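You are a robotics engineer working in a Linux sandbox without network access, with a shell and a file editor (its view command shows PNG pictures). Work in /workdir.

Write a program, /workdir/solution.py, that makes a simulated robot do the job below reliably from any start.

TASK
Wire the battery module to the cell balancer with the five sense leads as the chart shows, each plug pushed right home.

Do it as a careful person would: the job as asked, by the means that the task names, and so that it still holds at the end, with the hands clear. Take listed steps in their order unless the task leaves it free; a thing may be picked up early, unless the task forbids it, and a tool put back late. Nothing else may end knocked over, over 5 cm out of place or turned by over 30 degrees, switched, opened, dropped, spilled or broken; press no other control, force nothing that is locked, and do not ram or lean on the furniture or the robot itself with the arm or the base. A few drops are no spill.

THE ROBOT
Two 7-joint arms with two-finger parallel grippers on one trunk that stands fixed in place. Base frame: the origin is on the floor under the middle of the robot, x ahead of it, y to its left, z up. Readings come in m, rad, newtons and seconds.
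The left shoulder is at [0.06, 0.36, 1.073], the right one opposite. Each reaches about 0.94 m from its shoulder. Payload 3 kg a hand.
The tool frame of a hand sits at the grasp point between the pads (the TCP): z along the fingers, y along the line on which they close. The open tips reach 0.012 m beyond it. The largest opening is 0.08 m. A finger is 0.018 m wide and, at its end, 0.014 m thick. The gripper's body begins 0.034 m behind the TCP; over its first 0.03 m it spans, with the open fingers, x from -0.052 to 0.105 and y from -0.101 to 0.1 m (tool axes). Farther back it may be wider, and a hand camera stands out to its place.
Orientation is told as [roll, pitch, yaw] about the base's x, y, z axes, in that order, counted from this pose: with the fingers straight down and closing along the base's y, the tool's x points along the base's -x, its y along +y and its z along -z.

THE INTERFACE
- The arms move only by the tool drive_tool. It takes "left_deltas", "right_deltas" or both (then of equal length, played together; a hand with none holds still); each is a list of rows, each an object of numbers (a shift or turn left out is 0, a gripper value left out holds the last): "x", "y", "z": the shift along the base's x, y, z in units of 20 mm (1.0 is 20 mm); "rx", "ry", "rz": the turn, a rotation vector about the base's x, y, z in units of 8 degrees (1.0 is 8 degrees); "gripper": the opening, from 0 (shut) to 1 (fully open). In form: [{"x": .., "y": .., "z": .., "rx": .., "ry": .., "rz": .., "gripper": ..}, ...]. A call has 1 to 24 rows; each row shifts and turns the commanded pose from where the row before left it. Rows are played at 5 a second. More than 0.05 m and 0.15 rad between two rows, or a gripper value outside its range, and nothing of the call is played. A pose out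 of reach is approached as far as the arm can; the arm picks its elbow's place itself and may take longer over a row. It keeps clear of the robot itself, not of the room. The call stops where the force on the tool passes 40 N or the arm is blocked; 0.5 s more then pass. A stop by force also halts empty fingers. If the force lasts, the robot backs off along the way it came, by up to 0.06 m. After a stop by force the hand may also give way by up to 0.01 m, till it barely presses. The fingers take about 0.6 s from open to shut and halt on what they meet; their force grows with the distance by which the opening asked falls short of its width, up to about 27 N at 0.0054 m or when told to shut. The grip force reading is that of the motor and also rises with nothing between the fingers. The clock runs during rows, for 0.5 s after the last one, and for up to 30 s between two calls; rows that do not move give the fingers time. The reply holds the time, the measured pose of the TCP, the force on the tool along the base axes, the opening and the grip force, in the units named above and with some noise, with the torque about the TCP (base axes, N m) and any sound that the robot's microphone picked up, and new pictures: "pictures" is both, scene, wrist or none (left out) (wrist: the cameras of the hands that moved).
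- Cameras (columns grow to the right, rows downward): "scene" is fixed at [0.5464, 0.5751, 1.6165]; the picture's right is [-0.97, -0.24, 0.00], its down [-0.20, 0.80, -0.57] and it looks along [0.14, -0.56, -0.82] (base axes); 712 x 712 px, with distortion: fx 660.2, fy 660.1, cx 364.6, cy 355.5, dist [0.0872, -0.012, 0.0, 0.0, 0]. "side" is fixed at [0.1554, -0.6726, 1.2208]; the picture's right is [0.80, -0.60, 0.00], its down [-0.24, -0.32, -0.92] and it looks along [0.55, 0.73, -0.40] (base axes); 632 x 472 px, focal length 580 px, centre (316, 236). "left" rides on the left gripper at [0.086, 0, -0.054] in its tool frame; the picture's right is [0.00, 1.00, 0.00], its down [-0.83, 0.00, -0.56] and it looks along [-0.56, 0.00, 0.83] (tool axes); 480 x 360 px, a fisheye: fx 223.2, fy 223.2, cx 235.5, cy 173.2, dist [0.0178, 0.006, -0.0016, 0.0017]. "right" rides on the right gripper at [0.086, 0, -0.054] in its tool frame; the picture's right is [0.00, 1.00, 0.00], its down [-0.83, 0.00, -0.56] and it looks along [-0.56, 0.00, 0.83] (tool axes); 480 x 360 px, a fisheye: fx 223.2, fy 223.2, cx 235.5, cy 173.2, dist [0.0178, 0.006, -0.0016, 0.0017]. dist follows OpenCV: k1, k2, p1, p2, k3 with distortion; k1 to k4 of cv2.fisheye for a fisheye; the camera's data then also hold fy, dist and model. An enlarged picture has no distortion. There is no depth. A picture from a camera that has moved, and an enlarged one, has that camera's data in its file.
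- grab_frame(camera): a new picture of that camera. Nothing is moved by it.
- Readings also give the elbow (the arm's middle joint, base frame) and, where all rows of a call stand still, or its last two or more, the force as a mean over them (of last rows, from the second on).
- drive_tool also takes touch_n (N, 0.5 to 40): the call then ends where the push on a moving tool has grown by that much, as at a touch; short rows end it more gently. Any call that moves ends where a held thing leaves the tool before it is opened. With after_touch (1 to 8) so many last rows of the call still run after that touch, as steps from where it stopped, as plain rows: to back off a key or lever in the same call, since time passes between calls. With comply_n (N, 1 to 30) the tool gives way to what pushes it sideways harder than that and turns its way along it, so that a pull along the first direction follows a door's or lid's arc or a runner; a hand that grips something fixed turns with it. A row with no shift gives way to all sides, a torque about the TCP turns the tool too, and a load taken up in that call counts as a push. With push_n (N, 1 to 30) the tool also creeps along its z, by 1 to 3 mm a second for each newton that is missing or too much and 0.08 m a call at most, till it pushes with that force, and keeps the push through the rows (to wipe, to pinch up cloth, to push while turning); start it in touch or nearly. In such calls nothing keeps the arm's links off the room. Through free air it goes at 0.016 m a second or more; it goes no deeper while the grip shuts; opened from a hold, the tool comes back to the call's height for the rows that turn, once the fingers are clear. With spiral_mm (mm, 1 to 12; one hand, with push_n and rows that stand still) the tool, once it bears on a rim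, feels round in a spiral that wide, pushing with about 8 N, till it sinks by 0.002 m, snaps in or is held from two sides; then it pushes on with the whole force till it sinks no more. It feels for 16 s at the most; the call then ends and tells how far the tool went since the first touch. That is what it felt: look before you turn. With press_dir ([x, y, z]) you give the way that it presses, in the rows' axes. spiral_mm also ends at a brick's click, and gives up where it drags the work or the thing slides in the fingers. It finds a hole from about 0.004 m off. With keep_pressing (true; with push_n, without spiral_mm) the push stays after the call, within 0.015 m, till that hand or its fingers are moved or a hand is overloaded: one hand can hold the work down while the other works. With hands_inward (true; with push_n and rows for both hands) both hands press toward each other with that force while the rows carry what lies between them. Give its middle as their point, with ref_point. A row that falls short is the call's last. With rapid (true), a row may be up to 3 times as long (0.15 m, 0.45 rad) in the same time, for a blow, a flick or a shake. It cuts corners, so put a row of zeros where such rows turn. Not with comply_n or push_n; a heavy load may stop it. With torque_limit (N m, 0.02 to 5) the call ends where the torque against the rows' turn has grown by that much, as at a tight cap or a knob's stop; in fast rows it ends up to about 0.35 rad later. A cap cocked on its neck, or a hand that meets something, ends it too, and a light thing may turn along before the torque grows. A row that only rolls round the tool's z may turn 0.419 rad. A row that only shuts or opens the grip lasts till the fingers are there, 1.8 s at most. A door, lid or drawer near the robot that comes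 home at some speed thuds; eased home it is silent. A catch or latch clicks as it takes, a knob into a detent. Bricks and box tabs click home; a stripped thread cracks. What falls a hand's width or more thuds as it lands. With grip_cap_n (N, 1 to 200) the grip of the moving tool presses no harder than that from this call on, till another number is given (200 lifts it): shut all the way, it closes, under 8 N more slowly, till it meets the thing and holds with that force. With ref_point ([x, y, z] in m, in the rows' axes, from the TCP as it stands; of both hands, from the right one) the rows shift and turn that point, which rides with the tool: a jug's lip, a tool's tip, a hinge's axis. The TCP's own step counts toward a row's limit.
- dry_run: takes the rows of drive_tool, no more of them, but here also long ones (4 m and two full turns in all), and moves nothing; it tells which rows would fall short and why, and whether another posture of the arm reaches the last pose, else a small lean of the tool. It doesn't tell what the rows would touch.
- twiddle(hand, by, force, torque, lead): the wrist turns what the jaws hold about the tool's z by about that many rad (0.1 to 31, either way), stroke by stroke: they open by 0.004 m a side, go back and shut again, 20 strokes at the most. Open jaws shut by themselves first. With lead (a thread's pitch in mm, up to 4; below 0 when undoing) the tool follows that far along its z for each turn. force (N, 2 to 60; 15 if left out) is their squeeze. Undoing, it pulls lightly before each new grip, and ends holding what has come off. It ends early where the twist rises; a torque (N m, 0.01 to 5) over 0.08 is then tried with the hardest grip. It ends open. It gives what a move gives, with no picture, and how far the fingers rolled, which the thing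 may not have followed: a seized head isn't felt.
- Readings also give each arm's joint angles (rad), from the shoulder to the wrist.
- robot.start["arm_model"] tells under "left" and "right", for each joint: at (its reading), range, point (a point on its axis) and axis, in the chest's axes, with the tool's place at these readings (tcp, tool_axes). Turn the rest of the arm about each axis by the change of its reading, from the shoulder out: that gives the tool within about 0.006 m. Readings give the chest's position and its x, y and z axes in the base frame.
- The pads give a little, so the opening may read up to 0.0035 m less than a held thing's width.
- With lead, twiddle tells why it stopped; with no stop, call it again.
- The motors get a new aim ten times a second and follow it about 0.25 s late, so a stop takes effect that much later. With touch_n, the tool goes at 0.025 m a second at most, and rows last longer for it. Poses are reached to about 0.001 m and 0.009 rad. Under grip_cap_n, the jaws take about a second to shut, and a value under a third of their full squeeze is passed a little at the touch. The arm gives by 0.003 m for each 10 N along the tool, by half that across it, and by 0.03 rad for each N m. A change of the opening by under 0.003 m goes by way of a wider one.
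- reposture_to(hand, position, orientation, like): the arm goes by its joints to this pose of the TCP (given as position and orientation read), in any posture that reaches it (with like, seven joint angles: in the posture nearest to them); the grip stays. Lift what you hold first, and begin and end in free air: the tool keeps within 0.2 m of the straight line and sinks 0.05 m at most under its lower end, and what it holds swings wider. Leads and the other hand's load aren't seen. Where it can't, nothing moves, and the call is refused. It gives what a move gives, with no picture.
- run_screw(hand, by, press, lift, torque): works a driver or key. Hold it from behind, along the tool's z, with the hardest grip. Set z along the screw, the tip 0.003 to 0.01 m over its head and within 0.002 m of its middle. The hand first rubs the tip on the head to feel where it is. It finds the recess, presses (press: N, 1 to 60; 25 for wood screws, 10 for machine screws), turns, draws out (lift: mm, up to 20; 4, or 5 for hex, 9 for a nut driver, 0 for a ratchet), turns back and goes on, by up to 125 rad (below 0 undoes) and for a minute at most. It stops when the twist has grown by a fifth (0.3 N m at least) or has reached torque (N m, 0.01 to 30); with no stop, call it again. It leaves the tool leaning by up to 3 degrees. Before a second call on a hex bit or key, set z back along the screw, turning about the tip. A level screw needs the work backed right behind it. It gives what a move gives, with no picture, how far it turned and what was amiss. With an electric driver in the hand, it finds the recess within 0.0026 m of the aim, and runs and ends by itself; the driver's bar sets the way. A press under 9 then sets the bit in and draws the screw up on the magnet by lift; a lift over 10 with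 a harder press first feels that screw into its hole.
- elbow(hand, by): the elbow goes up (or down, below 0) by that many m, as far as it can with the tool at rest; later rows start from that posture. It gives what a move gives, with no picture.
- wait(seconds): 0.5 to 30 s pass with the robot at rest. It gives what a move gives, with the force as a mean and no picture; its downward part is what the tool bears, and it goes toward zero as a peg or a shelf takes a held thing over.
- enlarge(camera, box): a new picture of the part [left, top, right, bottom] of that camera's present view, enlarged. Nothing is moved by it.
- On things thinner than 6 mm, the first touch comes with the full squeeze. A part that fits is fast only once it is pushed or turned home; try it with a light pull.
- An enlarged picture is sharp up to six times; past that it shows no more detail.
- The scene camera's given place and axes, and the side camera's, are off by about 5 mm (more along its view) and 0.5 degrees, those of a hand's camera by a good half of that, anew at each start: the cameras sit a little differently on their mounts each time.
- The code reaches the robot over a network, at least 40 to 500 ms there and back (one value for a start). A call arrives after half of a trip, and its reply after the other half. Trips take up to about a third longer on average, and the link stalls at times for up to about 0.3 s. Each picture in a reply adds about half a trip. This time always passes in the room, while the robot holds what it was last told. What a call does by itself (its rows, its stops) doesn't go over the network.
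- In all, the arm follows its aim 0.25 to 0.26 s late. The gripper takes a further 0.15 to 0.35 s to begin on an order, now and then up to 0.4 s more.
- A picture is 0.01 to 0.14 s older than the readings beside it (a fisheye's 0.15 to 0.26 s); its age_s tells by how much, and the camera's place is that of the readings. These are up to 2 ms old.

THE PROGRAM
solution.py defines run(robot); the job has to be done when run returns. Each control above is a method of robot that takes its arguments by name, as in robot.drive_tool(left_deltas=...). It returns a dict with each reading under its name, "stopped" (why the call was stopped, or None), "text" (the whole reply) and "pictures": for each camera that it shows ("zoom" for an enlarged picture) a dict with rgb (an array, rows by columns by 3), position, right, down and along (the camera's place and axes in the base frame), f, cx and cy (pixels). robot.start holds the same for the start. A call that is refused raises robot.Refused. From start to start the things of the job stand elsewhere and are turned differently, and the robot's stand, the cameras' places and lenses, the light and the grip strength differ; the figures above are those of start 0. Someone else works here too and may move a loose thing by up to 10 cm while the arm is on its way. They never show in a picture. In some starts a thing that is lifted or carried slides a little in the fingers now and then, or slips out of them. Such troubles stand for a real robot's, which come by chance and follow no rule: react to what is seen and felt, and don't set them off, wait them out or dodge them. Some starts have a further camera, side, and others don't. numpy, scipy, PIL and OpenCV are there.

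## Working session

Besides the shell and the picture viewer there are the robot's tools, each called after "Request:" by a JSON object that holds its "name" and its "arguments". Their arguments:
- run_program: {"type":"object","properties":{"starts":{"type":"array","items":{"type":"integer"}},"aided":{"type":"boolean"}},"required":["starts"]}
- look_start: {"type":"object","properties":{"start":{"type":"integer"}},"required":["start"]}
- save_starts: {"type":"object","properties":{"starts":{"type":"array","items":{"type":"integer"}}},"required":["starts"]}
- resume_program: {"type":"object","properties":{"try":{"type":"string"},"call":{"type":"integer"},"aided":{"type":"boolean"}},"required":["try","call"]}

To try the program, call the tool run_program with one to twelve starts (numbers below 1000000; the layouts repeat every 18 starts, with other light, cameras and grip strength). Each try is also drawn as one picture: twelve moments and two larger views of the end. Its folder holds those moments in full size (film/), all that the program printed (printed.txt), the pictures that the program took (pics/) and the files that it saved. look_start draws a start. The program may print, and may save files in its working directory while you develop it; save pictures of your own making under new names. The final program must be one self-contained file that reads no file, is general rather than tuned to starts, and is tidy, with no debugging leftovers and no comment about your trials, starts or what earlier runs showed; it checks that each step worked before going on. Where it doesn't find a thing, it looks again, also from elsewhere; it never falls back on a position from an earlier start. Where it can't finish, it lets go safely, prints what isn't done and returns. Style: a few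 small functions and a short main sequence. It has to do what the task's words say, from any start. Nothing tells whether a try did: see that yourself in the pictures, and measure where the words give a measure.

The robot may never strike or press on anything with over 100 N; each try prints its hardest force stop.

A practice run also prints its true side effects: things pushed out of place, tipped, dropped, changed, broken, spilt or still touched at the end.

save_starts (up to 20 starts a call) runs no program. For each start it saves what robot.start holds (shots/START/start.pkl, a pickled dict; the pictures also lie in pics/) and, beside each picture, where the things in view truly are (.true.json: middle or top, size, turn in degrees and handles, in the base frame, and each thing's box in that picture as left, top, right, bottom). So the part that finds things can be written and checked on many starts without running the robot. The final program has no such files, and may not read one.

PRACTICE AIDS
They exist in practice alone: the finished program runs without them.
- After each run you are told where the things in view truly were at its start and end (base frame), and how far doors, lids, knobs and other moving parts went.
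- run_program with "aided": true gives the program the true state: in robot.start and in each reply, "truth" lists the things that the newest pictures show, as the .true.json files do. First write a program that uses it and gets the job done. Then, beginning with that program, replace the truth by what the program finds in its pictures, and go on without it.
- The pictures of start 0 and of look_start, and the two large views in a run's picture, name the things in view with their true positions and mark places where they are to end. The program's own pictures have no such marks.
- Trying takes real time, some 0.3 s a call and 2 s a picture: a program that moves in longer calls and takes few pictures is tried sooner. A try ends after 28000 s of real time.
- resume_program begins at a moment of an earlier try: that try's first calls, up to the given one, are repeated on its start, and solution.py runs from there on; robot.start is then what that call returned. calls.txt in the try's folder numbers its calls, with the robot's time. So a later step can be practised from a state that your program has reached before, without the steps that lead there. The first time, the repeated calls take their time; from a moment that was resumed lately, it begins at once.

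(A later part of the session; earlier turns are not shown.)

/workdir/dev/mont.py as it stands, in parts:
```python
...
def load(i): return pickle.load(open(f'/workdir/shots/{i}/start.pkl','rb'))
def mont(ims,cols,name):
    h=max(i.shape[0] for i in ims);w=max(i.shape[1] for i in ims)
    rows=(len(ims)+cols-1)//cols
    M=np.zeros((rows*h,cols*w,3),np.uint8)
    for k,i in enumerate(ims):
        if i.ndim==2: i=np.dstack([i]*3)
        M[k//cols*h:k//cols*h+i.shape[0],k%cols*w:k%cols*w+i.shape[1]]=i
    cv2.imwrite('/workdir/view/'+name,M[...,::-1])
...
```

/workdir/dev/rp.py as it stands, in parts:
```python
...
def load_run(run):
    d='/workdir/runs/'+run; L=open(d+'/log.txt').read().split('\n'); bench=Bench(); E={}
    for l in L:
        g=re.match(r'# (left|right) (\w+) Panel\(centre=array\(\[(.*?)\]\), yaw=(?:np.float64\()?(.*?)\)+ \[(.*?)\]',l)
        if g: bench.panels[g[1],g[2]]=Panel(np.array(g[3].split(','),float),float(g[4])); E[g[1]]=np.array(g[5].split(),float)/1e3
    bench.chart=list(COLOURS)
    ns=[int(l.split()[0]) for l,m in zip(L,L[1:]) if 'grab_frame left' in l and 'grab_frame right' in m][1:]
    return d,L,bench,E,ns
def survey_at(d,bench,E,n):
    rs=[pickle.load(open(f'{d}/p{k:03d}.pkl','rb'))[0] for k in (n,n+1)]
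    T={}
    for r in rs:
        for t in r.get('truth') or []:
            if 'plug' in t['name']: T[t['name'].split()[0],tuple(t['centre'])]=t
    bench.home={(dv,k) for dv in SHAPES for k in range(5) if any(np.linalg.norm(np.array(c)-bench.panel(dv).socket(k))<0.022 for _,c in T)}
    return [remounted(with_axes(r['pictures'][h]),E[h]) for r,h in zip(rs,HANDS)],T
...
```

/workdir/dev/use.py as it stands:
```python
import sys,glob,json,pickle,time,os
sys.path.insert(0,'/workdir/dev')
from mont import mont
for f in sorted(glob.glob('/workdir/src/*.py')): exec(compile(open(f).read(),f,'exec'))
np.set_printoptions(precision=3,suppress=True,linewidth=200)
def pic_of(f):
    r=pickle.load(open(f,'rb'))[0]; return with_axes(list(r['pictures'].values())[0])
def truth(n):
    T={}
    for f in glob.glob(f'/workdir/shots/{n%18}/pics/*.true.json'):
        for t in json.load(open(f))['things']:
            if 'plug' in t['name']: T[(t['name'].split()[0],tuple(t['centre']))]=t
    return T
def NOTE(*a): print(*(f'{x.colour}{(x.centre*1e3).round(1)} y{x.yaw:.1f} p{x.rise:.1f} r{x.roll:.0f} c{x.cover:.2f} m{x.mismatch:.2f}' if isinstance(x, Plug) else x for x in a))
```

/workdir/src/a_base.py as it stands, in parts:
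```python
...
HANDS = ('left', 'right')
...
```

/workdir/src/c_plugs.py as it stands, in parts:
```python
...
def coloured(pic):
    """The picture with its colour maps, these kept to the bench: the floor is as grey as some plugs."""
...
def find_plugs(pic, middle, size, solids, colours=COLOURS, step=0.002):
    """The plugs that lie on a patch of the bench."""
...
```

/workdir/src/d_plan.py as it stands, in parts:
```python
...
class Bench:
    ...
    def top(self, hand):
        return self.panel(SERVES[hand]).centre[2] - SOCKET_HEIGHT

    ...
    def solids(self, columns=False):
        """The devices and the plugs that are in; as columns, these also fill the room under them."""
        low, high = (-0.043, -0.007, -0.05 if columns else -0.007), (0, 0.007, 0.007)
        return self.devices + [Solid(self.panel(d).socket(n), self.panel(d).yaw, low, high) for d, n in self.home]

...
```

```bash
cd /workdir/dev && cat > t22.py <<'E'
from rp import *
d,L,bench,E,ns=load_run(sys.argv[1]); ims=[]
for k in sys.argv[2:]:
    n=ns[int(k)]; pics,T=survey_at(d,bench,E,n)
    print(n,[k[1] for k in T if k[0]=='black'])
    for h,pic in zip(HANDS,pics):
        pic=coloured(pic); F=find_plugs(pic,np.array([bench.front-0.06,pic['position'][1],bench.top(h)]),(0.44,0.7),bench.solids(),['black'])
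        NOTE(h,*F)
        im=np.vstack([x[150:240,60:420][::-1,::-1] for x in (pic['rgb'],(np.dstack([pic['maps']['black']]*3)*255).astype(np.uint8))])
        ims.append(cv2.resize(im,None,fx=2,fy=2,interpolation=cv2.INTER_CUBIC))
mont(ims,2,'a.png')
E
python3 t22.py 014_start76 0 3 4 ; python3 - <<'E'
import re,glob,numpy as np
R=[]
for f in glob.glob('/workdir/runs/01[34]*/log.txt'):
    for l in open(f):
        g=re.match(r'\d+ \S+ drive (\w) \d+ (\[.*?\]) (\[.*?\]) F .* q (\[.*?\])',l)
        if g:
            s=1 if g[1]=='l' else -1; p=eval(g[2]); o=eval(g[3]); q=eval(g[4])
            b=np.degrees(np.arctan2(p[1]-0.36*s,p[0]-0.06)); R.append((s,o[2],b,q[6],-o[1],*q[:6],*p))
R=np.array(R)
for s in(1,-1):
    A=R[R[:,0]==s]; rel=A[:,1]-A[:,2]; c=np.linalg.lstsq(np.c_[A[:,1],A[:,2],A[:,0]**2],np.degrees(A[:,3]),rcond=None)[0]
    print(s,c,np.std(np.c_[A[:,1],A[:,2],A[:,0]**2]@c-np.degrees(A[:,3])),A[:,3].min(),A[:,3].max(),rel.min(),rel.max())
    np.set_printoptions(precision=2,suppress=True,linewidth=200)
    print(A[np.argsort(rel)[[0,5,20,-20,-5,-1]]])
import pickle
m=pickle.load(open('/workdir/shots/0/start.pkl','rb'))['arm_model']
print([j['range'] for j in m['right']['joints']] if 'joints' in m['right'] else m['right'])
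E
```

```text
17 [(0.772, 0.537, 0.747), (0.747, -0.006, 0.747)]
left black[769.6 533.  747.8] y87.1 p-0.4 r-0 c0.00 m0.13
right black[748.7  -5.6 746.6] y-88.5 p-0.0 r-0 c0.01 m0.18
65 [(0.772, 0.537, 0.747), (0.764, -0.005, 0.747)]
left black[769.7 533.1 747.9] y86.7 p-0.3 r-0 c0.00 m0.13 black[764.6 225.3 747.9] y-96.3 p0.3 r-0 c0.00 m0.25
right
69 [(0.772, 0.537, 0.747), (0.764, -0.005, 0.747)]
left black[770.8 533.  747.9] y87.0 p-0.1 r-3 c0.00 m0.15
right black[765.1  13.2 746.6] y83.9 p0.2 r-1 c0.00 m0.20
1 [ 0.95425949 -0.88401683 -1.09090189] 21.173794878478475 -2.2 2.1 -100.14386237842291 132.6755616888007
[[   1.   -118.5   -18.36   -2.2    19.8     0.2     0.5     0.1     2.      0.5     0.7     0.61    0.18    0.82]
 [   1.   -118.5   -19.43   -2.2    19.8     0.2     0.7     0.1     2.      0.5     0.6     0.6     0.17    0.76]
 [   1.   -123.7   -30.07   -1.6     0.3     0.5     0.7    -0.      2.      0.      0.5     0.59    0.05    0.78]
 [   1.    113.7    -9.29    0.8   -41.9     0.2     0.8    -0.1     1.9     1.5     0.7     0.69    0.26    0.76]
 [   1.    116.4   -12.89    0.8   -39.5     0.2     0.7    -0.      1.9     1.5     0.6     0.68    0.22    0.76]
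 [   1.    116.2   -16.48    0.8   -49.7     0.2     0.4     0.      2.2     1.6     0.7     0.62    0.19    0.87]]
-1 [-0.83  0.4  17.28] 17.657719755254984 -1.1 2.1 -155.62151528248705 64.65841444593357
[[  -1.   -123.2    32.42    0.9   -50.      0.3     0.7     0.4     1.7     1.8     0.2     0.67    0.03    0.87]
 [  -1.   -123.4    28.26    1.3   -41.9     0.3     0.9     0.3     1.5     1.3     0.2     0.72   -0.      0.78]
 [  -1.   -122.9    28.1     1.3   -41.9     0.3     0.9     0.3     1.5     1.3     0.2     0.72   -0.01    0.78]
 [  -1.     24.8     9.49   -0.3     0.2     0.1     0.2     0.      2.1    -0.      0.8     0.62   -0.27    0.94]
 [  -1.     85.3    22.86   -1.1    17.8    -0.3     0.7     0.6     2.2    -0.3     0.3     0.59   -0.14    0.78]
 [  -1.     84.5    19.84   -1.1    18.3    -0.3     0.8     0.6     2.     -0.3     0.4     0.65   -0.15    0.76]]
{'at': [0.14277, -0.34575, 0.12514, 2.4281, 0.04852, 1.05749, 0.23702], 'range': [[-2.86234, 2.86234], [-1.72788, 1.72788], [-2.86234, 2.86234], [0.10472, 3.03687], [-2.86234, 2.86234], [-0.57596, 3.12414], [-3.64774, 2.07694]], 'point': [[0.06, -0.36, 0.0], [0.06, -0.36, 0.0], [-0.046, -0.3752, 0.2973], [0.0287, -0.3541, 0.325], [0.3923, -0.2623, 0.2082], [0.3923, -0.2623, 0.2082], [0.4778, -0.2417, 0.1012]], 'axis': [[0.0, 0.0, 1.0], [-0.1423, 0.9898, 0.0], [-0.3355, -0.0482, 0.9408], [-0.2574, 0.9654, -0.0423], [0.8468, 0.2042, -0.4912], [-0.2345, 0.9721, 0.0], [-0.0002, -0.0001, -1.0]], 'slides': [False, False, False, False, False, False, False], 'tcp': [0.4778, -0.2417, 0.0012], 'tool_axes': [[-1.0, 0.0004, 0.0002], [0.0004, 1.0, -0.0001], [-0.0002, -0.0001, -1.0]]}
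```

View /workdir/view/a.png

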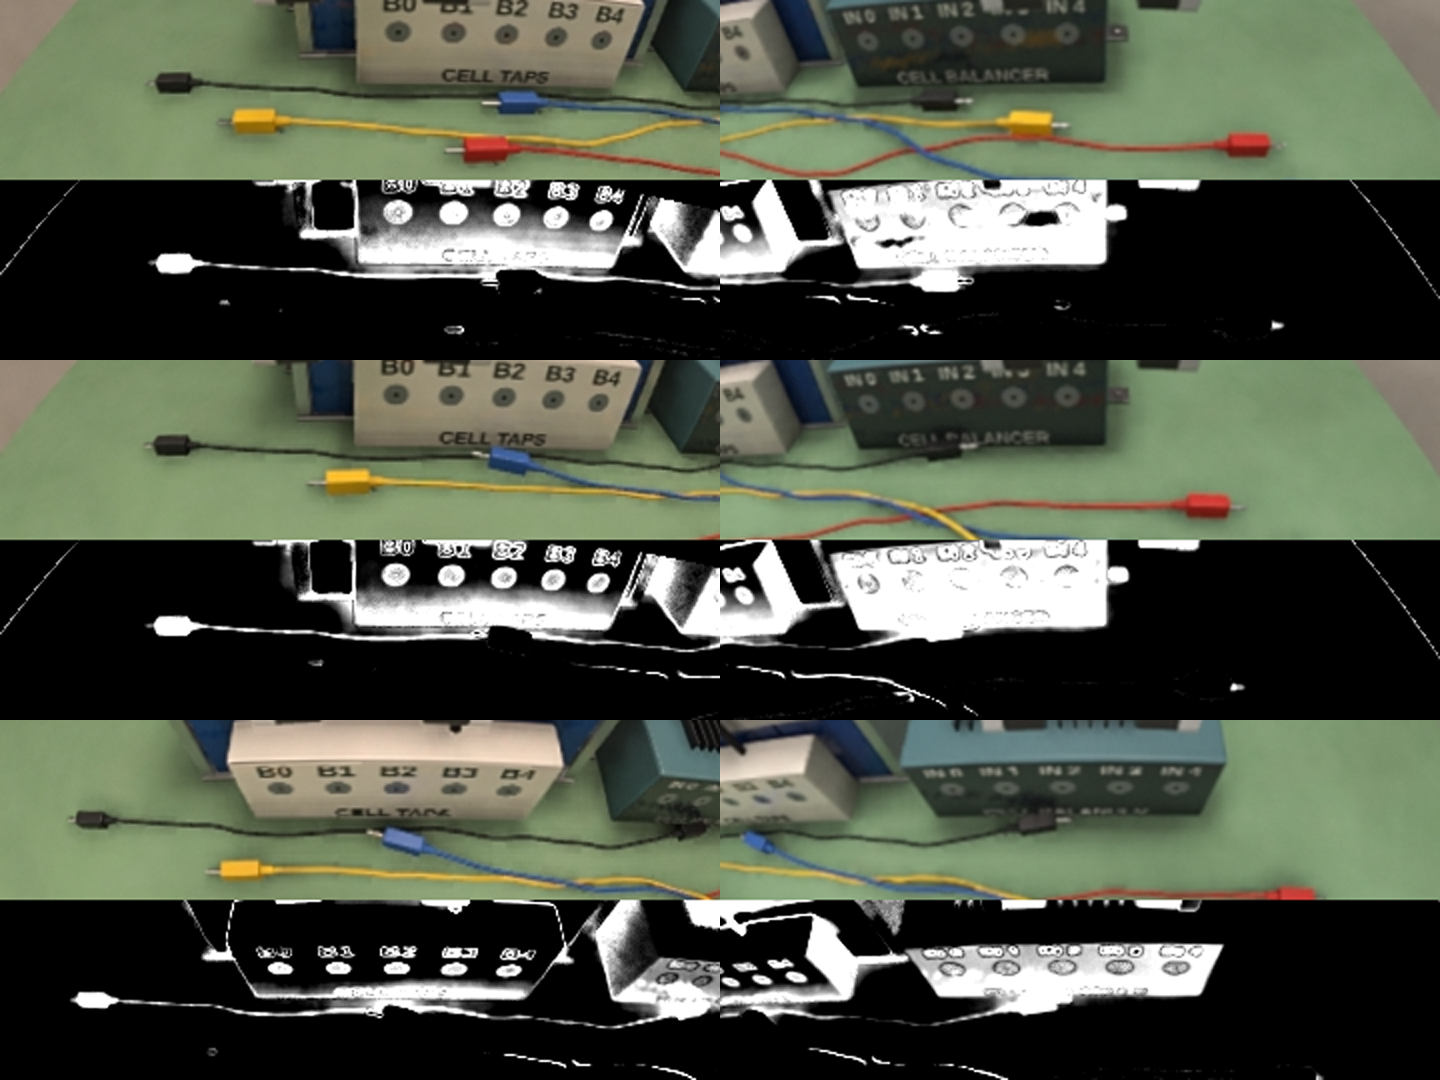

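```bash
cd /workdir && wc -l src/*.py dev/*.py && cat src/a_base.py
```

```text
   234 src/a_base.py
    68 src/b_sockets.py
   230 src/c_plugs.py
   214 src/d_plan.py
   338 src/e_act.py
    32 dev/base.py
    30 dev/cam.py
    27 dev/devwrap.py
    18 dev/e1.py
    42 dev/e2.py
    15 dev/e3.py
    21 dev/e4.py
     8 dev/e5.py
    34 dev/e6.py
    16 dev/e7.py
    17 dev/e8.py
    23 dev/held.py
   102 dev/lib0.py
    15 dev/mont.py
    37 dev/rp.py
     8 dev/show.py
    11 dev/sv.py
    16 dev/t1.py
     9 dev/t10.py
    28 dev/t11.py
    13 dev/t12.py
    20 dev/t13.py
    23 dev/t14.py
    20 dev/t15.py
    44 dev/t16.py
    24 dev/t17.py
    12 dev/t18.py
    16 dev/t19.py
    13 dev/t2.py
    14 dev/t20.py
    12 dev/t21.py
    11 dev/t22.py
    33 dev/t3.py
    19 dev/t4.py
     4 dev/t5.py
    17 dev/t6.py
    10 dev/t7.py
    24 dev/t8.py
     7 dev/t9.py
    25 dev/t_col.py
    19 dev/t_dim.py
    39 dev/t_sock.py
    21 dev/tail.py
    10 dev/tr.py
    14 dev/use.py
    12 dev/x1.py
  2069 total
"""Wire the battery module to the cell balancer with the five sense leads.

A hand's place is written [x, y, z, yaw, tilt], angles in degrees. At yaw 0 the hand faces along +x
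with its camera behind it; tilt swings the fingers from straight down toward the way it faces.
"""
from collections import Counter
from dataclasses import dataclass, field, replace
from functools import lru_cache
from itertools import product

import cv2
import numpy as np
from scipy import ndimage, optimize, stats
from scipy.spatial.transform import Rotation

COLOURS = ('black', 'white', 'yellow', 'blue', 'red')
HANDS = ('left', 'right')
SIDE = {'left': 1, 'right': -1}
OTHER = {'left': 'right', 'right': 'left'}
SERVES = {'left': 'module', 'right': 'balancer'}
SERVED_BY = {device: hand for hand, device in SERVES.items()}
LABEL = {'module': 'B', 'balancer': 'IN '}
UP = np.array([0.0, 0.0, 1.0])
DOWN = np.diag([-1.0, 1.0, -1.0])
CUBE = np.array([[x, y, z] for x in (-.5, .5) for y in (-.5, .5) for z in (-.5, .5)])

# Sizes of the parts (m)
PITCH, RING, SOCKET_HEIGHT = 0.040, 0.009, 0.050
BODY = np.array([0.030, 0.012, 0.014])     # a plug's body: length, width, height
PIN, ROUND, LEAD = 0.014, 0.0015, 0.545
SLEEVE = np.array([[x, r * np.cos(a), r * np.sin(a)] for x, r in ((-0.015, 0.0026), (-0.024, 0.0013))
                   for a in np.arange(6) * np.pi / 3])
MAT = np.array([0.78, 1.0, 0.77])          # the bench mat's colour in neutral light
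SHAPES = {                                 # boxes round each device, from its middle socket (x leads into it)
    'module': [((0, -0.11, -0.05), (0.03, 0.11, 0.035)), ((0.03, -0.157, -0.05), (0.21, 0.157, 0.18)),
               ((0.02, -0.16, -0.05), (0.21, 0.16, -0.04)), ((0.09, -0.19, -0.05), (0.15, 0.19, -0.045))],
    'balancer': [((0, -0.11, -0.05), (0.14, 0.11, 0.035)), ((0.02, -0.08, 0), (0.14, 0.08, 0.05)),
                 ((0.04, -0.135, -0.05), (0.1, 0.135, -0.045))]}

# The grasp
TILT = 18.0
BEHIND = 0.005                             # the TCP takes the body this far behind its middle
TIP_GAP = 0.0045                           # fingertips stop above leads that lie on the bench
OPENING = 0.022
TWISTS = (0, 15, -15, 28, -28)             # the shutting fingers turn a plug straight by this much
PLUGGING = [(twist, TILT, -BEHIND) for twist in TWISTS]
CARRYING = PLUGGING + [(turn + twist, tilt, shift) for twist in TWISTS for shift in (0.004, 0.011)
                       for turn, tilt in ((0, 0), (0, -20), (0, -32), (180, 18), (180, 27), (0, -42))]
CARRYING += [(turn + twist, tilt, shift) for tilt in (18, 26) for twist in (52, -52, 62, -62)    # by two corners
             for turn, shift in ((0, -0.004), (180, 0.004))]

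# The robot
LOOKOUTS = ((0.18, 0.1, 0.14, 0, 10), (0.08, 0.02, 0.2, 0, -14), (0.15, 0.24, 0.15, -25, 0))
SHOULDER = np.array([0.06, 0.36, 1.073])
HAND_BOXES = [((-0.028, -0.101, -0.11), (0.028, 0.101, -0.034)), ((-0.052, -0.02, -0.08), (-0.028, 0.02, -0.04)),
              ((0.03, -0.014, -0.068), (0.1, 0.014, -0.04)), ((-0.05, -0.05, -0.22), (0.05, 0.05, -0.11))]


class Trouble(Exception):
    """A step that did not work."""


def heading(yaw):
    return np.array([np.cos(np.radians(yaw)), np.sin(np.radians(yaw)), 0.0])


def frame(yaw, rise=0.0):
    """Axes (as columns) of a thing that points along yaw, its nose raised by rise."""
    (c, s, _), (level, up, _) = heading(yaw), heading(rise)
    return np.array([[c * level, -s, -c * up], [s * level, c, -s * up], [up, 0, level]])


def wrap(angle):
    return (angle + 180) % 360 - 180


@dataclass
class Solid:
    """An upright box between two corners, which are given from an origin and along a yaw."""
    origin: np.ndarray
    yaw: float
    low: tuple
    high: tuple

    def local(self, points):
        return (points - self.origin) @ frame(self.yaw)

    def distance(self, points):
        beyond = np.maximum(self.low - self.local(points), self.local(points) - self.high)
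        return np.linalg.norm(beyond.clip(0), axis=-1) + beyond.max(-1).clip(max=0)

    def hides(self, eye, points, pad=0.003):
        eye, rays = self.local(eye), self.local(points) - self.local(eye) + 1e-12
        near, far = (np.subtract(self.low, pad) - eye) / rays, (np.add(self.high, pad) - eye) / rays
        return np.minimum(near, far).max(-1).clip(0) < np.maximum(near, far).min(-1).clip(max=1)


# ---------------------------------------------------------------- cameras

def project(pic, points):
    """Pixels at which points of the base frame appear."""
    x, y, z = np.moveaxis((points - pic['position']) @ pic['axes'], -1, 0)
    if pic.get('model') == 'fisheye':
        r = np.hypot(x, y) + 1e-12
        t = np.arctan2(r, z)
        scale = t * np.polyval([*pic['dist'][::-1], 1], t * t) / r
    else:
        scale = 1 / np.maximum(z, 1e-3)
    return np.stack([pic['cx'] + pic['f'] * x * scale, pic['cy'] + pic.get('fy', pic['f']) * y * scale], -1)


def sample(pic, image, points):
    """Values of an image at the pixels where the points appear (0 outside it)."""
    uv = project(pic, points).astype(np.float32)
    flat = cv2.remap(image, uv.reshape(len(uv), -1, 2), None, cv2.INTER_LINEAR)
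    return flat.reshape(uv.shape[:-1] + image.shape[2:])


def remounted(pic, error):
    """The picture's camera, put right by a mounting error (shift and turn in its own axes)."""
    return {**pic, 'position': pic['position'] + pic['axes'] @ error[:3],
            'axes': pic['axes'] @ Rotation.from_rotvec(error[3:]).as_matrix()}


def with_axes(pic):
    return {**pic, 'axes': np.column_stack([pic['right'], pic['down'], pic['along']])}


# ---------------------------------------------------------------- the robot

class Rig:
    """The robot, its newest readings and what is known of its hand cameras."""

    def __init__(self, robot):
        self.robot, self.now, self.heard = robot, robot.start, []
        self.error = {hand: np.zeros(6) for hand in HANDS}
        self.aim = {hand: self.pose(hand) for hand in HANDS}
        self.mount = {}
        for hand in HANDS:
            pic, (position, axes) = with_axes(robot.start['pictures'][hand]), self.pose(hand)
            self.mount[hand] = {**pic, 'position': (pic['position'] - position) @ axes, 'axes': axes.T @ pic['axes']}

    def pose(self, hand):
        turn = Rotation.from_euler('xyz', self.now[hand + '_orientation']).as_matrix()
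        return np.array(self.now[hand + '_position']), turn @ DOWN

    def place(self, hand):
        position, axes = self.pose(hand)
        yaw, _, pitch = Rotation.from_matrix(axes @ DOWN).as_euler('ZXY', degrees=True)
        return np.array([*position, yaw, -pitch])

    def width(self, hand):
        return self.now[hand + '_gripper_width']

    def holds_plug(self, hand, widest=0.0145):
        return self.now[hand + '_gripper_force'] > 12 and 0.009 < self.width(hand) < widest

    def drive(self, rows, **options):
        self.now = self.robot.drive_tool(**{hand + '_deltas': r for hand, r in rows.items()}, **options)
        self.heard += [line for line in self.now['text'].split('\n') if line.startswith('heard')]
        if self.now['stopped'] or 'push_n' in options:
            self.aim.update({hand: self.pose(hand) for hand in rows})
        return self.now['stopped']

    def rows(self, hand, route, step):
        """Rows that take the hand from where it is through the places of the route."""
        (position, axes), start, rows = self.aim[hand], self.place(hand), []
        for goal in np.array(route, float):
            way = goal - start
            if rows and not way.any():
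                continue
            count = int(np.ceil(max(np.linalg.norm(way[:3]) / step, np.linalg.norm(way[3:]) / 8.2, 1)))
            for at in np.linspace(start, goal, count + 1)[1:]:
                new = frame(*at[3:]) @ DOWN
                turn = Rotation.from_matrix(new @ axes.T).as_rotvec(degrees=True)
                rows.append(dict(zip(('x', 'y', 'z', 'rx', 'ry', 'rz'),
                                     np.r_[(at[:3] - position) / 0.02, turn / 8].tolist())))
                position, axes = at[:3], new
            start = goal
        self.aim[hand] = position, axes
        return rows

    def move(self, routes, opening=None, step=0.045, rest=0, **options):
        """Play a route for each hand named, then rest for some rows. Returns why it stopped, or None."""
        rows = {hand: self.rows(hand, route, step) for hand, route in routes.items()}
        count = max(map(len, rows.values())) + rest
        for own in rows.values():
            own += [{} for _ in range(count - len(own))]
            if opening is not None:
                own[0]['gripper'] = opening / 0.08
        for first in range(0, count, 24):
            stopped = self.drive({hand: own[first:first + 24] for hand, own in rows.items()}, **options)
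            if stopped:
                return stopped
        for hand in routes:
            if np.linalg.norm(self.aim[hand][0] - self.pose(hand)[0]) > 0.004:
                self.aim[hand] = self.pose(hand)
        return None

    def go(self, hand, *route, **options):
        """Move one hand through free air and make sure that it got there."""
        stopped = self.move({hand: route}, **options)
        miss = self.place(hand) - route[-1]
        if stopped or np.linalg.norm(miss[:3]) > 0.015 or max(abs(wrap(miss[3:]))) > 4:
            raise Trouble(f'the {hand} hand did not reach its place ({stopped})')

    def settle(self, hand, place):
        """Close what is left of the way to a place."""
        for _ in range(2):
            miss = self.place(hand) - place
            if np.linalg.norm(miss[:3]) > 0.0012 or max(abs(wrap(miss[3:]))) > 1:
                self.aim[hand] = self.pose(hand)
                self.go(hand, place, rest=1)

    def grip(self, hand, opening, **options):
        self.drive({hand: [{'gripper': opening / 0.08}]}, **options)

    def look(self, hand, points=None, margin=0.0):
        """A picture by the hand's camera; with points, one enlarged round them by a margin (m)."""
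        if points is None:
            pic = self.robot.grab_frame(camera=hand)['pictures'][hand]
        else:
            (position, axes), mount = self.pose(hand), self.mount[hand]
            camera = remounted({**mount, 'position': position + axes @ mount['position'],
                                'axes': axes @ mount['axes']}, self.error[hand])
            uv = project(camera, np.reshape(points, (-1, 3)))
            pad = margin * camera['f'] / np.linalg.norm(np.reshape(points, (-1, 3))[0] - camera['position'])
            size = np.array(mount['rgb'].shape[1::-1])
            low = np.clip(uv.min(0) - pad, 0, size - 40)
            high = np.clip(uv.max(0) + pad, low + 40, size)
            pic = self.robot.enlarge(camera=hand, box=[int(v) for v in (*low, *high)])['pictures']['zoom']
        return remounted(with_axes(pic), self.error[hand])
```

```bash
cd /workdir && cat src/d_plan.py
```

```text
# ---------------------------------------------------------------- what is known of the bench

@dataclass
class Bench:
    """Each hand measures the panels that it serves, for each arm has small errors of its own."""
    panels: dict = field(default_factory=dict)      # (hand, device): Panel
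    chart: list = field(default_factory=list)       # the colour for each socket number
    home: set = field(default_factory=set)          # (device, number) of the plugs that are in
    loose: list = field(default_factory=list)       # the plugs that were seen lying about
    ends: dict = field(default_factory=dict)        # (device, number): the loose plug meant for it
    views: list = field(default_factory=list)
    failures: Counter = field(default_factory=Counter)

    def panel(self, device, hand=None):
        return self.panels.get((hand, device)) or self.panels[SERVED_BY[device], device]

    def top(self, hand):
        return self.panel(SERVES[hand]).centre[2] - SOCKET_HEIGHT

    @property
    def front(self):
        """The x of the panels' faces."""
        return min(self.panel(device).sockets[:, 0].min() for device in SHAPES)

    @property
    def middle(self):
        """The y halfway between the devices."""
        return np.mean([self.panel(device).centre[1] for device in SHAPES])

    @property
    def devices(self):
        return [Solid(self.panel(d).centre, self.panel(d).yaw, *box) for d in SHAPES for box in SHAPES[d]]

    def solids(self, columns=False):
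        """The devices and the plugs that are in; as columns, these also fill the room under them."""
        low, high = (-0.043, -0.007, -0.05 if columns else -0.007), (0, 0.007, 0.007)
        return self.devices + [Solid(self.panel(d).socket(n), self.panel(d).yaw, low, high) for d, n in self.home]

    def shows(self, name, points):
        """How far each point on the bench was seen to have a lead's colour, or to be bare mat (0 to 1)."""
        return np.max([sample(pic, pic['maps'][name], points) for pic in self.views], 0)


# ---------------------------------------------------------------- planning

@dataclass
class Grasp:
    """A hand's place at a plug, and how far the hand is turned from the plug once it has shut."""
    hand: str
    place: np.ndarray
    opening: float
    turn: float
    style: tuple


@lru_cache
def hand_points(opening):
    """Points on the fingers and on the rest of the hand, in the tool's axes."""
    def skin(low, high, step):
        grid = np.stack(np.meshgrid(*(np.linspace(a, b, int((b - a) / step) + 2) for a, b in zip(low, high))), -1)
        return grid[((grid == low) | (grid == high)).any(-1)]

    finger = np.vstack([skin((-0.009, 0, -0.006), (0.009, 0.014, 0.012), 0.004),
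                        skin((-0.01, 0, -0.034), (0.01, 0.024, -0.006), 0.008)]) + [0, opening / 2, 0]
    return np.vstack([finger, finger * [1, -1, 1], *(skin(*box, 0.012) for box in HAND_BOXES)])


def clearance(place, opening, solids):
    points = place[:3] + hand_points(opening) @ (frame(*place[3:]) @ DOWN).T
    return min((solid.distance(points).min() for solid in solids), default=1.0)


def in_reach(hand, place, spare=0.01):
    """Whether the arm gets there without being stretched straight or winding its wrist to the stop."""
    fingers = frame(*place[3:]) @ -UP
    arm = place[:3] - 0.21 * fingers - SHOULDER * [1, SIDE[hand], 1]
    along = arm @ fingers
    stretch = np.hypot(np.linalg.norm(arm - along * fingers) - 0.088, along)
    return stretch < 0.72 - spare and -135 < SIDE[hand] * place[3] < 125


def usual_hold(place, roll=0):
    """The plug as it should lie in the fingers of a hand at that place."""
    at_tcp = Plug('', place[:3], place[3], place[4] - TILT, roll)
    return replace(at_tcp, centre=at_tcp.at([BEHIND, 0, BODY[2] / 2 - grasp_height(TILT)]))


def socket_place(panel, number, gap, hold=None):
    """The hand's place with the plug's pin on the socket's axis and its body this far from the panel.

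    hold is a place of the hand and the plug as it was seen in the fingers there.
    """
    place, plug = hold or (np.zeros(5), usual_hold(np.zeros(5)))
    tilt = np.clip(place[4] - plug.rise, 9, 26)
    pin = (plug.at([BODY[0] / 2 + PIN, 0, 0]) - place[:3]) @ frame(*place[3:])
    tcp = panel.socket(number) - (gap - PIN) * heading(panel.yaw) - frame(panel.yaw, tilt) @ pin
    return np.array([*tcp, panel.yaw, tilt])


def grasp_height(tilt):
    """The TCP's height over the bench when the fingertips leave their gap."""
    return TIP_GAP + np.array([0.012, 0.009]) @ abs(heading(tilt)[:2])


def grasps(bench, plug, hand, styles):
    """The ways, of those styles (twist, tilt, shift), in which the hand can come down on the plug."""
    fixed = bench.solids(columns=True)
    others = [Solid(other.centre, other.yaw, (-0.026, -0.006, -0.05), (0.024, 0.006, 0.007))
              for other in bench.loose if 0.011 < np.linalg.norm(other.centre - plug.centre) < 0.15]
    width = max(BODY[1:] @ abs(heading(plug.roll)[:2]), BODY[1])
    for style in styles:
        twist, tilt, shift = style
        turn = 180 * round(twist / 180)
        level, askew, _ = abs(heading(twist - turn))
        cornerwise = askew > 0.6
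        opening = round(min((width + 0.024 * askew) / level + 0.01, 0.05), 3)
        yaw = plug.yaw + twist
        tcp = plug.at([shift, 0, grasp_height(tilt) - BODY[2] / 2])
        tcp += np.tan(np.radians(tilt)) * 0.01 * (heading(plug.yaw + turn) - heading(yaw))
        tilt = np.clip(tilt + np.clip(plug.rise, -10, 10) * heading(twist)[0], -42, 28)
        height = max(tcp[2] - 0.003, bench.top(hand) + grasp_height(tilt)) - 0.002 * cornerwise
        place = np.array([*tcp[:2], height, wrap(yaw), tilt])
        if (in_reach(hand, place) and clearance(place, opening, fixed) > 0.004
                and clearance(place, opening, others) > 0):
            yield Grasp(hand, place, opening, twist if cornerwise else turn, style)


def hands_for(bench, device, number):
    """The hands that can work at a socket."""
    return [hand for hand in (SERVED_BY[device], OTHER[SERVED_BY[device]]) if (hand, device) in bench.panels
            and in_reach(hand, socket_place(bench.panel(device), number, 0), 0.025)]


def direct_grasp(bench, plug, socket):
    """A grasp from which the plug can go straight into its socket, or None."""
    return next((grasp for hand in hands_for(bench, *socket) for grasp in grasps(bench, plug, hand, PLUGGING)), None)


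def any_grasp(bench, plug):
    """A grasp that is good for carrying, or None."""
    hands = sorted(HANDS, key=lambda hand: -SIDE[hand] * plug.centre[1])
    return next((grasp for hand in hands for grasp in grasps(bench, plug, hand, CARRYING)), None)


def open_ends(bench):
    """The loose plug meant for each empty socket, as far as it has been seen."""
    ends = {}
    for number, colour in enumerate(bench.chart):
        empty = [(device, number) for device in SHAPES if (device, number) not in bench.home]
        plugs = sorted((plug for plug in bench.loose if plug.colour == colour), key=lambda plug: plug.mismatch)
        plugs = sorted(plugs[:len(empty)], key=lambda plug: -plug.centre[1])
        if len(plugs) == 1 and plugs[0].centre[1] < bench.middle:
            empty.reverse()
        ends.update(zip(empty, plugs))
    return ends


def mate(socket):
    """The socket for the other end of the lead."""
    return SERVES[OTHER[SERVED_BY[socket[0]]]], socket[1]


def far_end(bench, socket):
    """Where the other end of a socket's lead is; if it is not seen lying loose, before its own socket."""
    far, (device, number) = bench.ends.get(mate(socket)), mate(socket)
    return far.centre if far else bench.panel(device).socket(number) - [0.06, 0, 0]


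def distance_to_line(point, a, b):
    share = np.clip((point - a)[:2] @ (b - a)[:2] / ((b - a)[:2] @ (b - a)[:2] + 1e-9), 0, 1)
    return np.linalg.norm((a + share * (b - a) - point)[:2])


def free_spot(bench, socket, grasp, anchor):
    """A place for the hand at which the held plug comes to lie on bare mat, well inside the bench's edge,
    with its lead stretched out from the anchor and not across other plugs."""
    hand, spots = grasp.hand, []
    span, longest = (0.4, 0.45) if mate(socket) in bench.home else (LEAD - 0.01, LEAD + 0.15)
    patch = np.stack(np.mgrid[-0.04:0.031:0.005, -0.03:0.031:0.004, 0:1], -1).reshape(-1, 3) * [1, 1, 0]
    weight = np.exp(-(patch[:, 0] / 0.025) ** 2 - (patch[:, 1] / 0.015) ** 2)
    for out, aside, turn in product(np.arange(0.124, 0.21, 0.008), np.arange(0.2, longest, 0.015), (0, 20)):
        centre = np.array([bench.front - out, anchor[1] + SIDE[SERVED_BY[socket[0]]] * aside, bench.top(hand)])
        chord = np.degrees(np.arctan2(*(centre - anchor)[1::-1]))
        plug = Plug('', centre, np.sign(chord) * (min(abs(chord), 95) - turn))
        place = np.array([*plug.at([grasp.style[2], 0, grasp_height(grasp.style[1])]),
                          wrap(plug.yaw + grasp.turn), grasp.style[1]])
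        clutter = 1 - np.average(bench.shows('mat', plug.at(patch)), weights=weight)
        off_bench = 1 - bench.shows('mat', centre - [0.05, 0, 0] + patch * [0.1, 2, 0]).max()
        crowding = sum(max(0, 0.06 - np.linalg.norm(other.centre - centre))
                       + max(0, 0.02 - distance_to_line(other.centre, centre, anchor)) for other in bench.loose)
        slack = span - np.linalg.norm(centre - anchor)
        if in_reach(hand, place):
            cost = 3 * clutter + 2 * off_bench + 30 * crowding + max(15 * slack, -8 * slack) + turn / 100
            spots.append((cost, place))
    if not spots:
        raise Trouble('there is no place to lay the plug')
    return min(spots, key=lambda spot: spot[0])[1]


def haul_route(bench, grasp, far):
    """Places, high over the bench, that draw the far plug away from the devices; and where it then lies."""
    side, goal = np.sign(grasp.place[1] - far[1]), min(bench.front - 0.1, far[0] - 0.03)
    for span in np.arange(0.22, 0.45, 0.03):
        end, x = far[:2].copy(), goal - 0.12
        tcp = np.array([x, end[1] + side * np.sqrt(max(span ** 2 - (end[0] - x) ** 2, 0))])
        route = [tcp.copy()]
        while end[0] > goal:
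            tcp[1] += side * 0.005
            end = tcp + (end - tcp) * min(1, span / np.linalg.norm(end - tcp))
        height = bench.top(grasp.hand) + np.sqrt((LEAD - 0.03) ** 2 - span ** 2)
        route = [np.array([*at, height, wrap(side * 70 + grasp.turn), min(grasp.place[4], 0)]) for at in route + [tcp]]
        if all(in_reach(grasp.hand, place, 0.025) for place in route):
            return route, np.array([*end, far[2]])
    raise Trouble('the lead cannot be drawn out')
```

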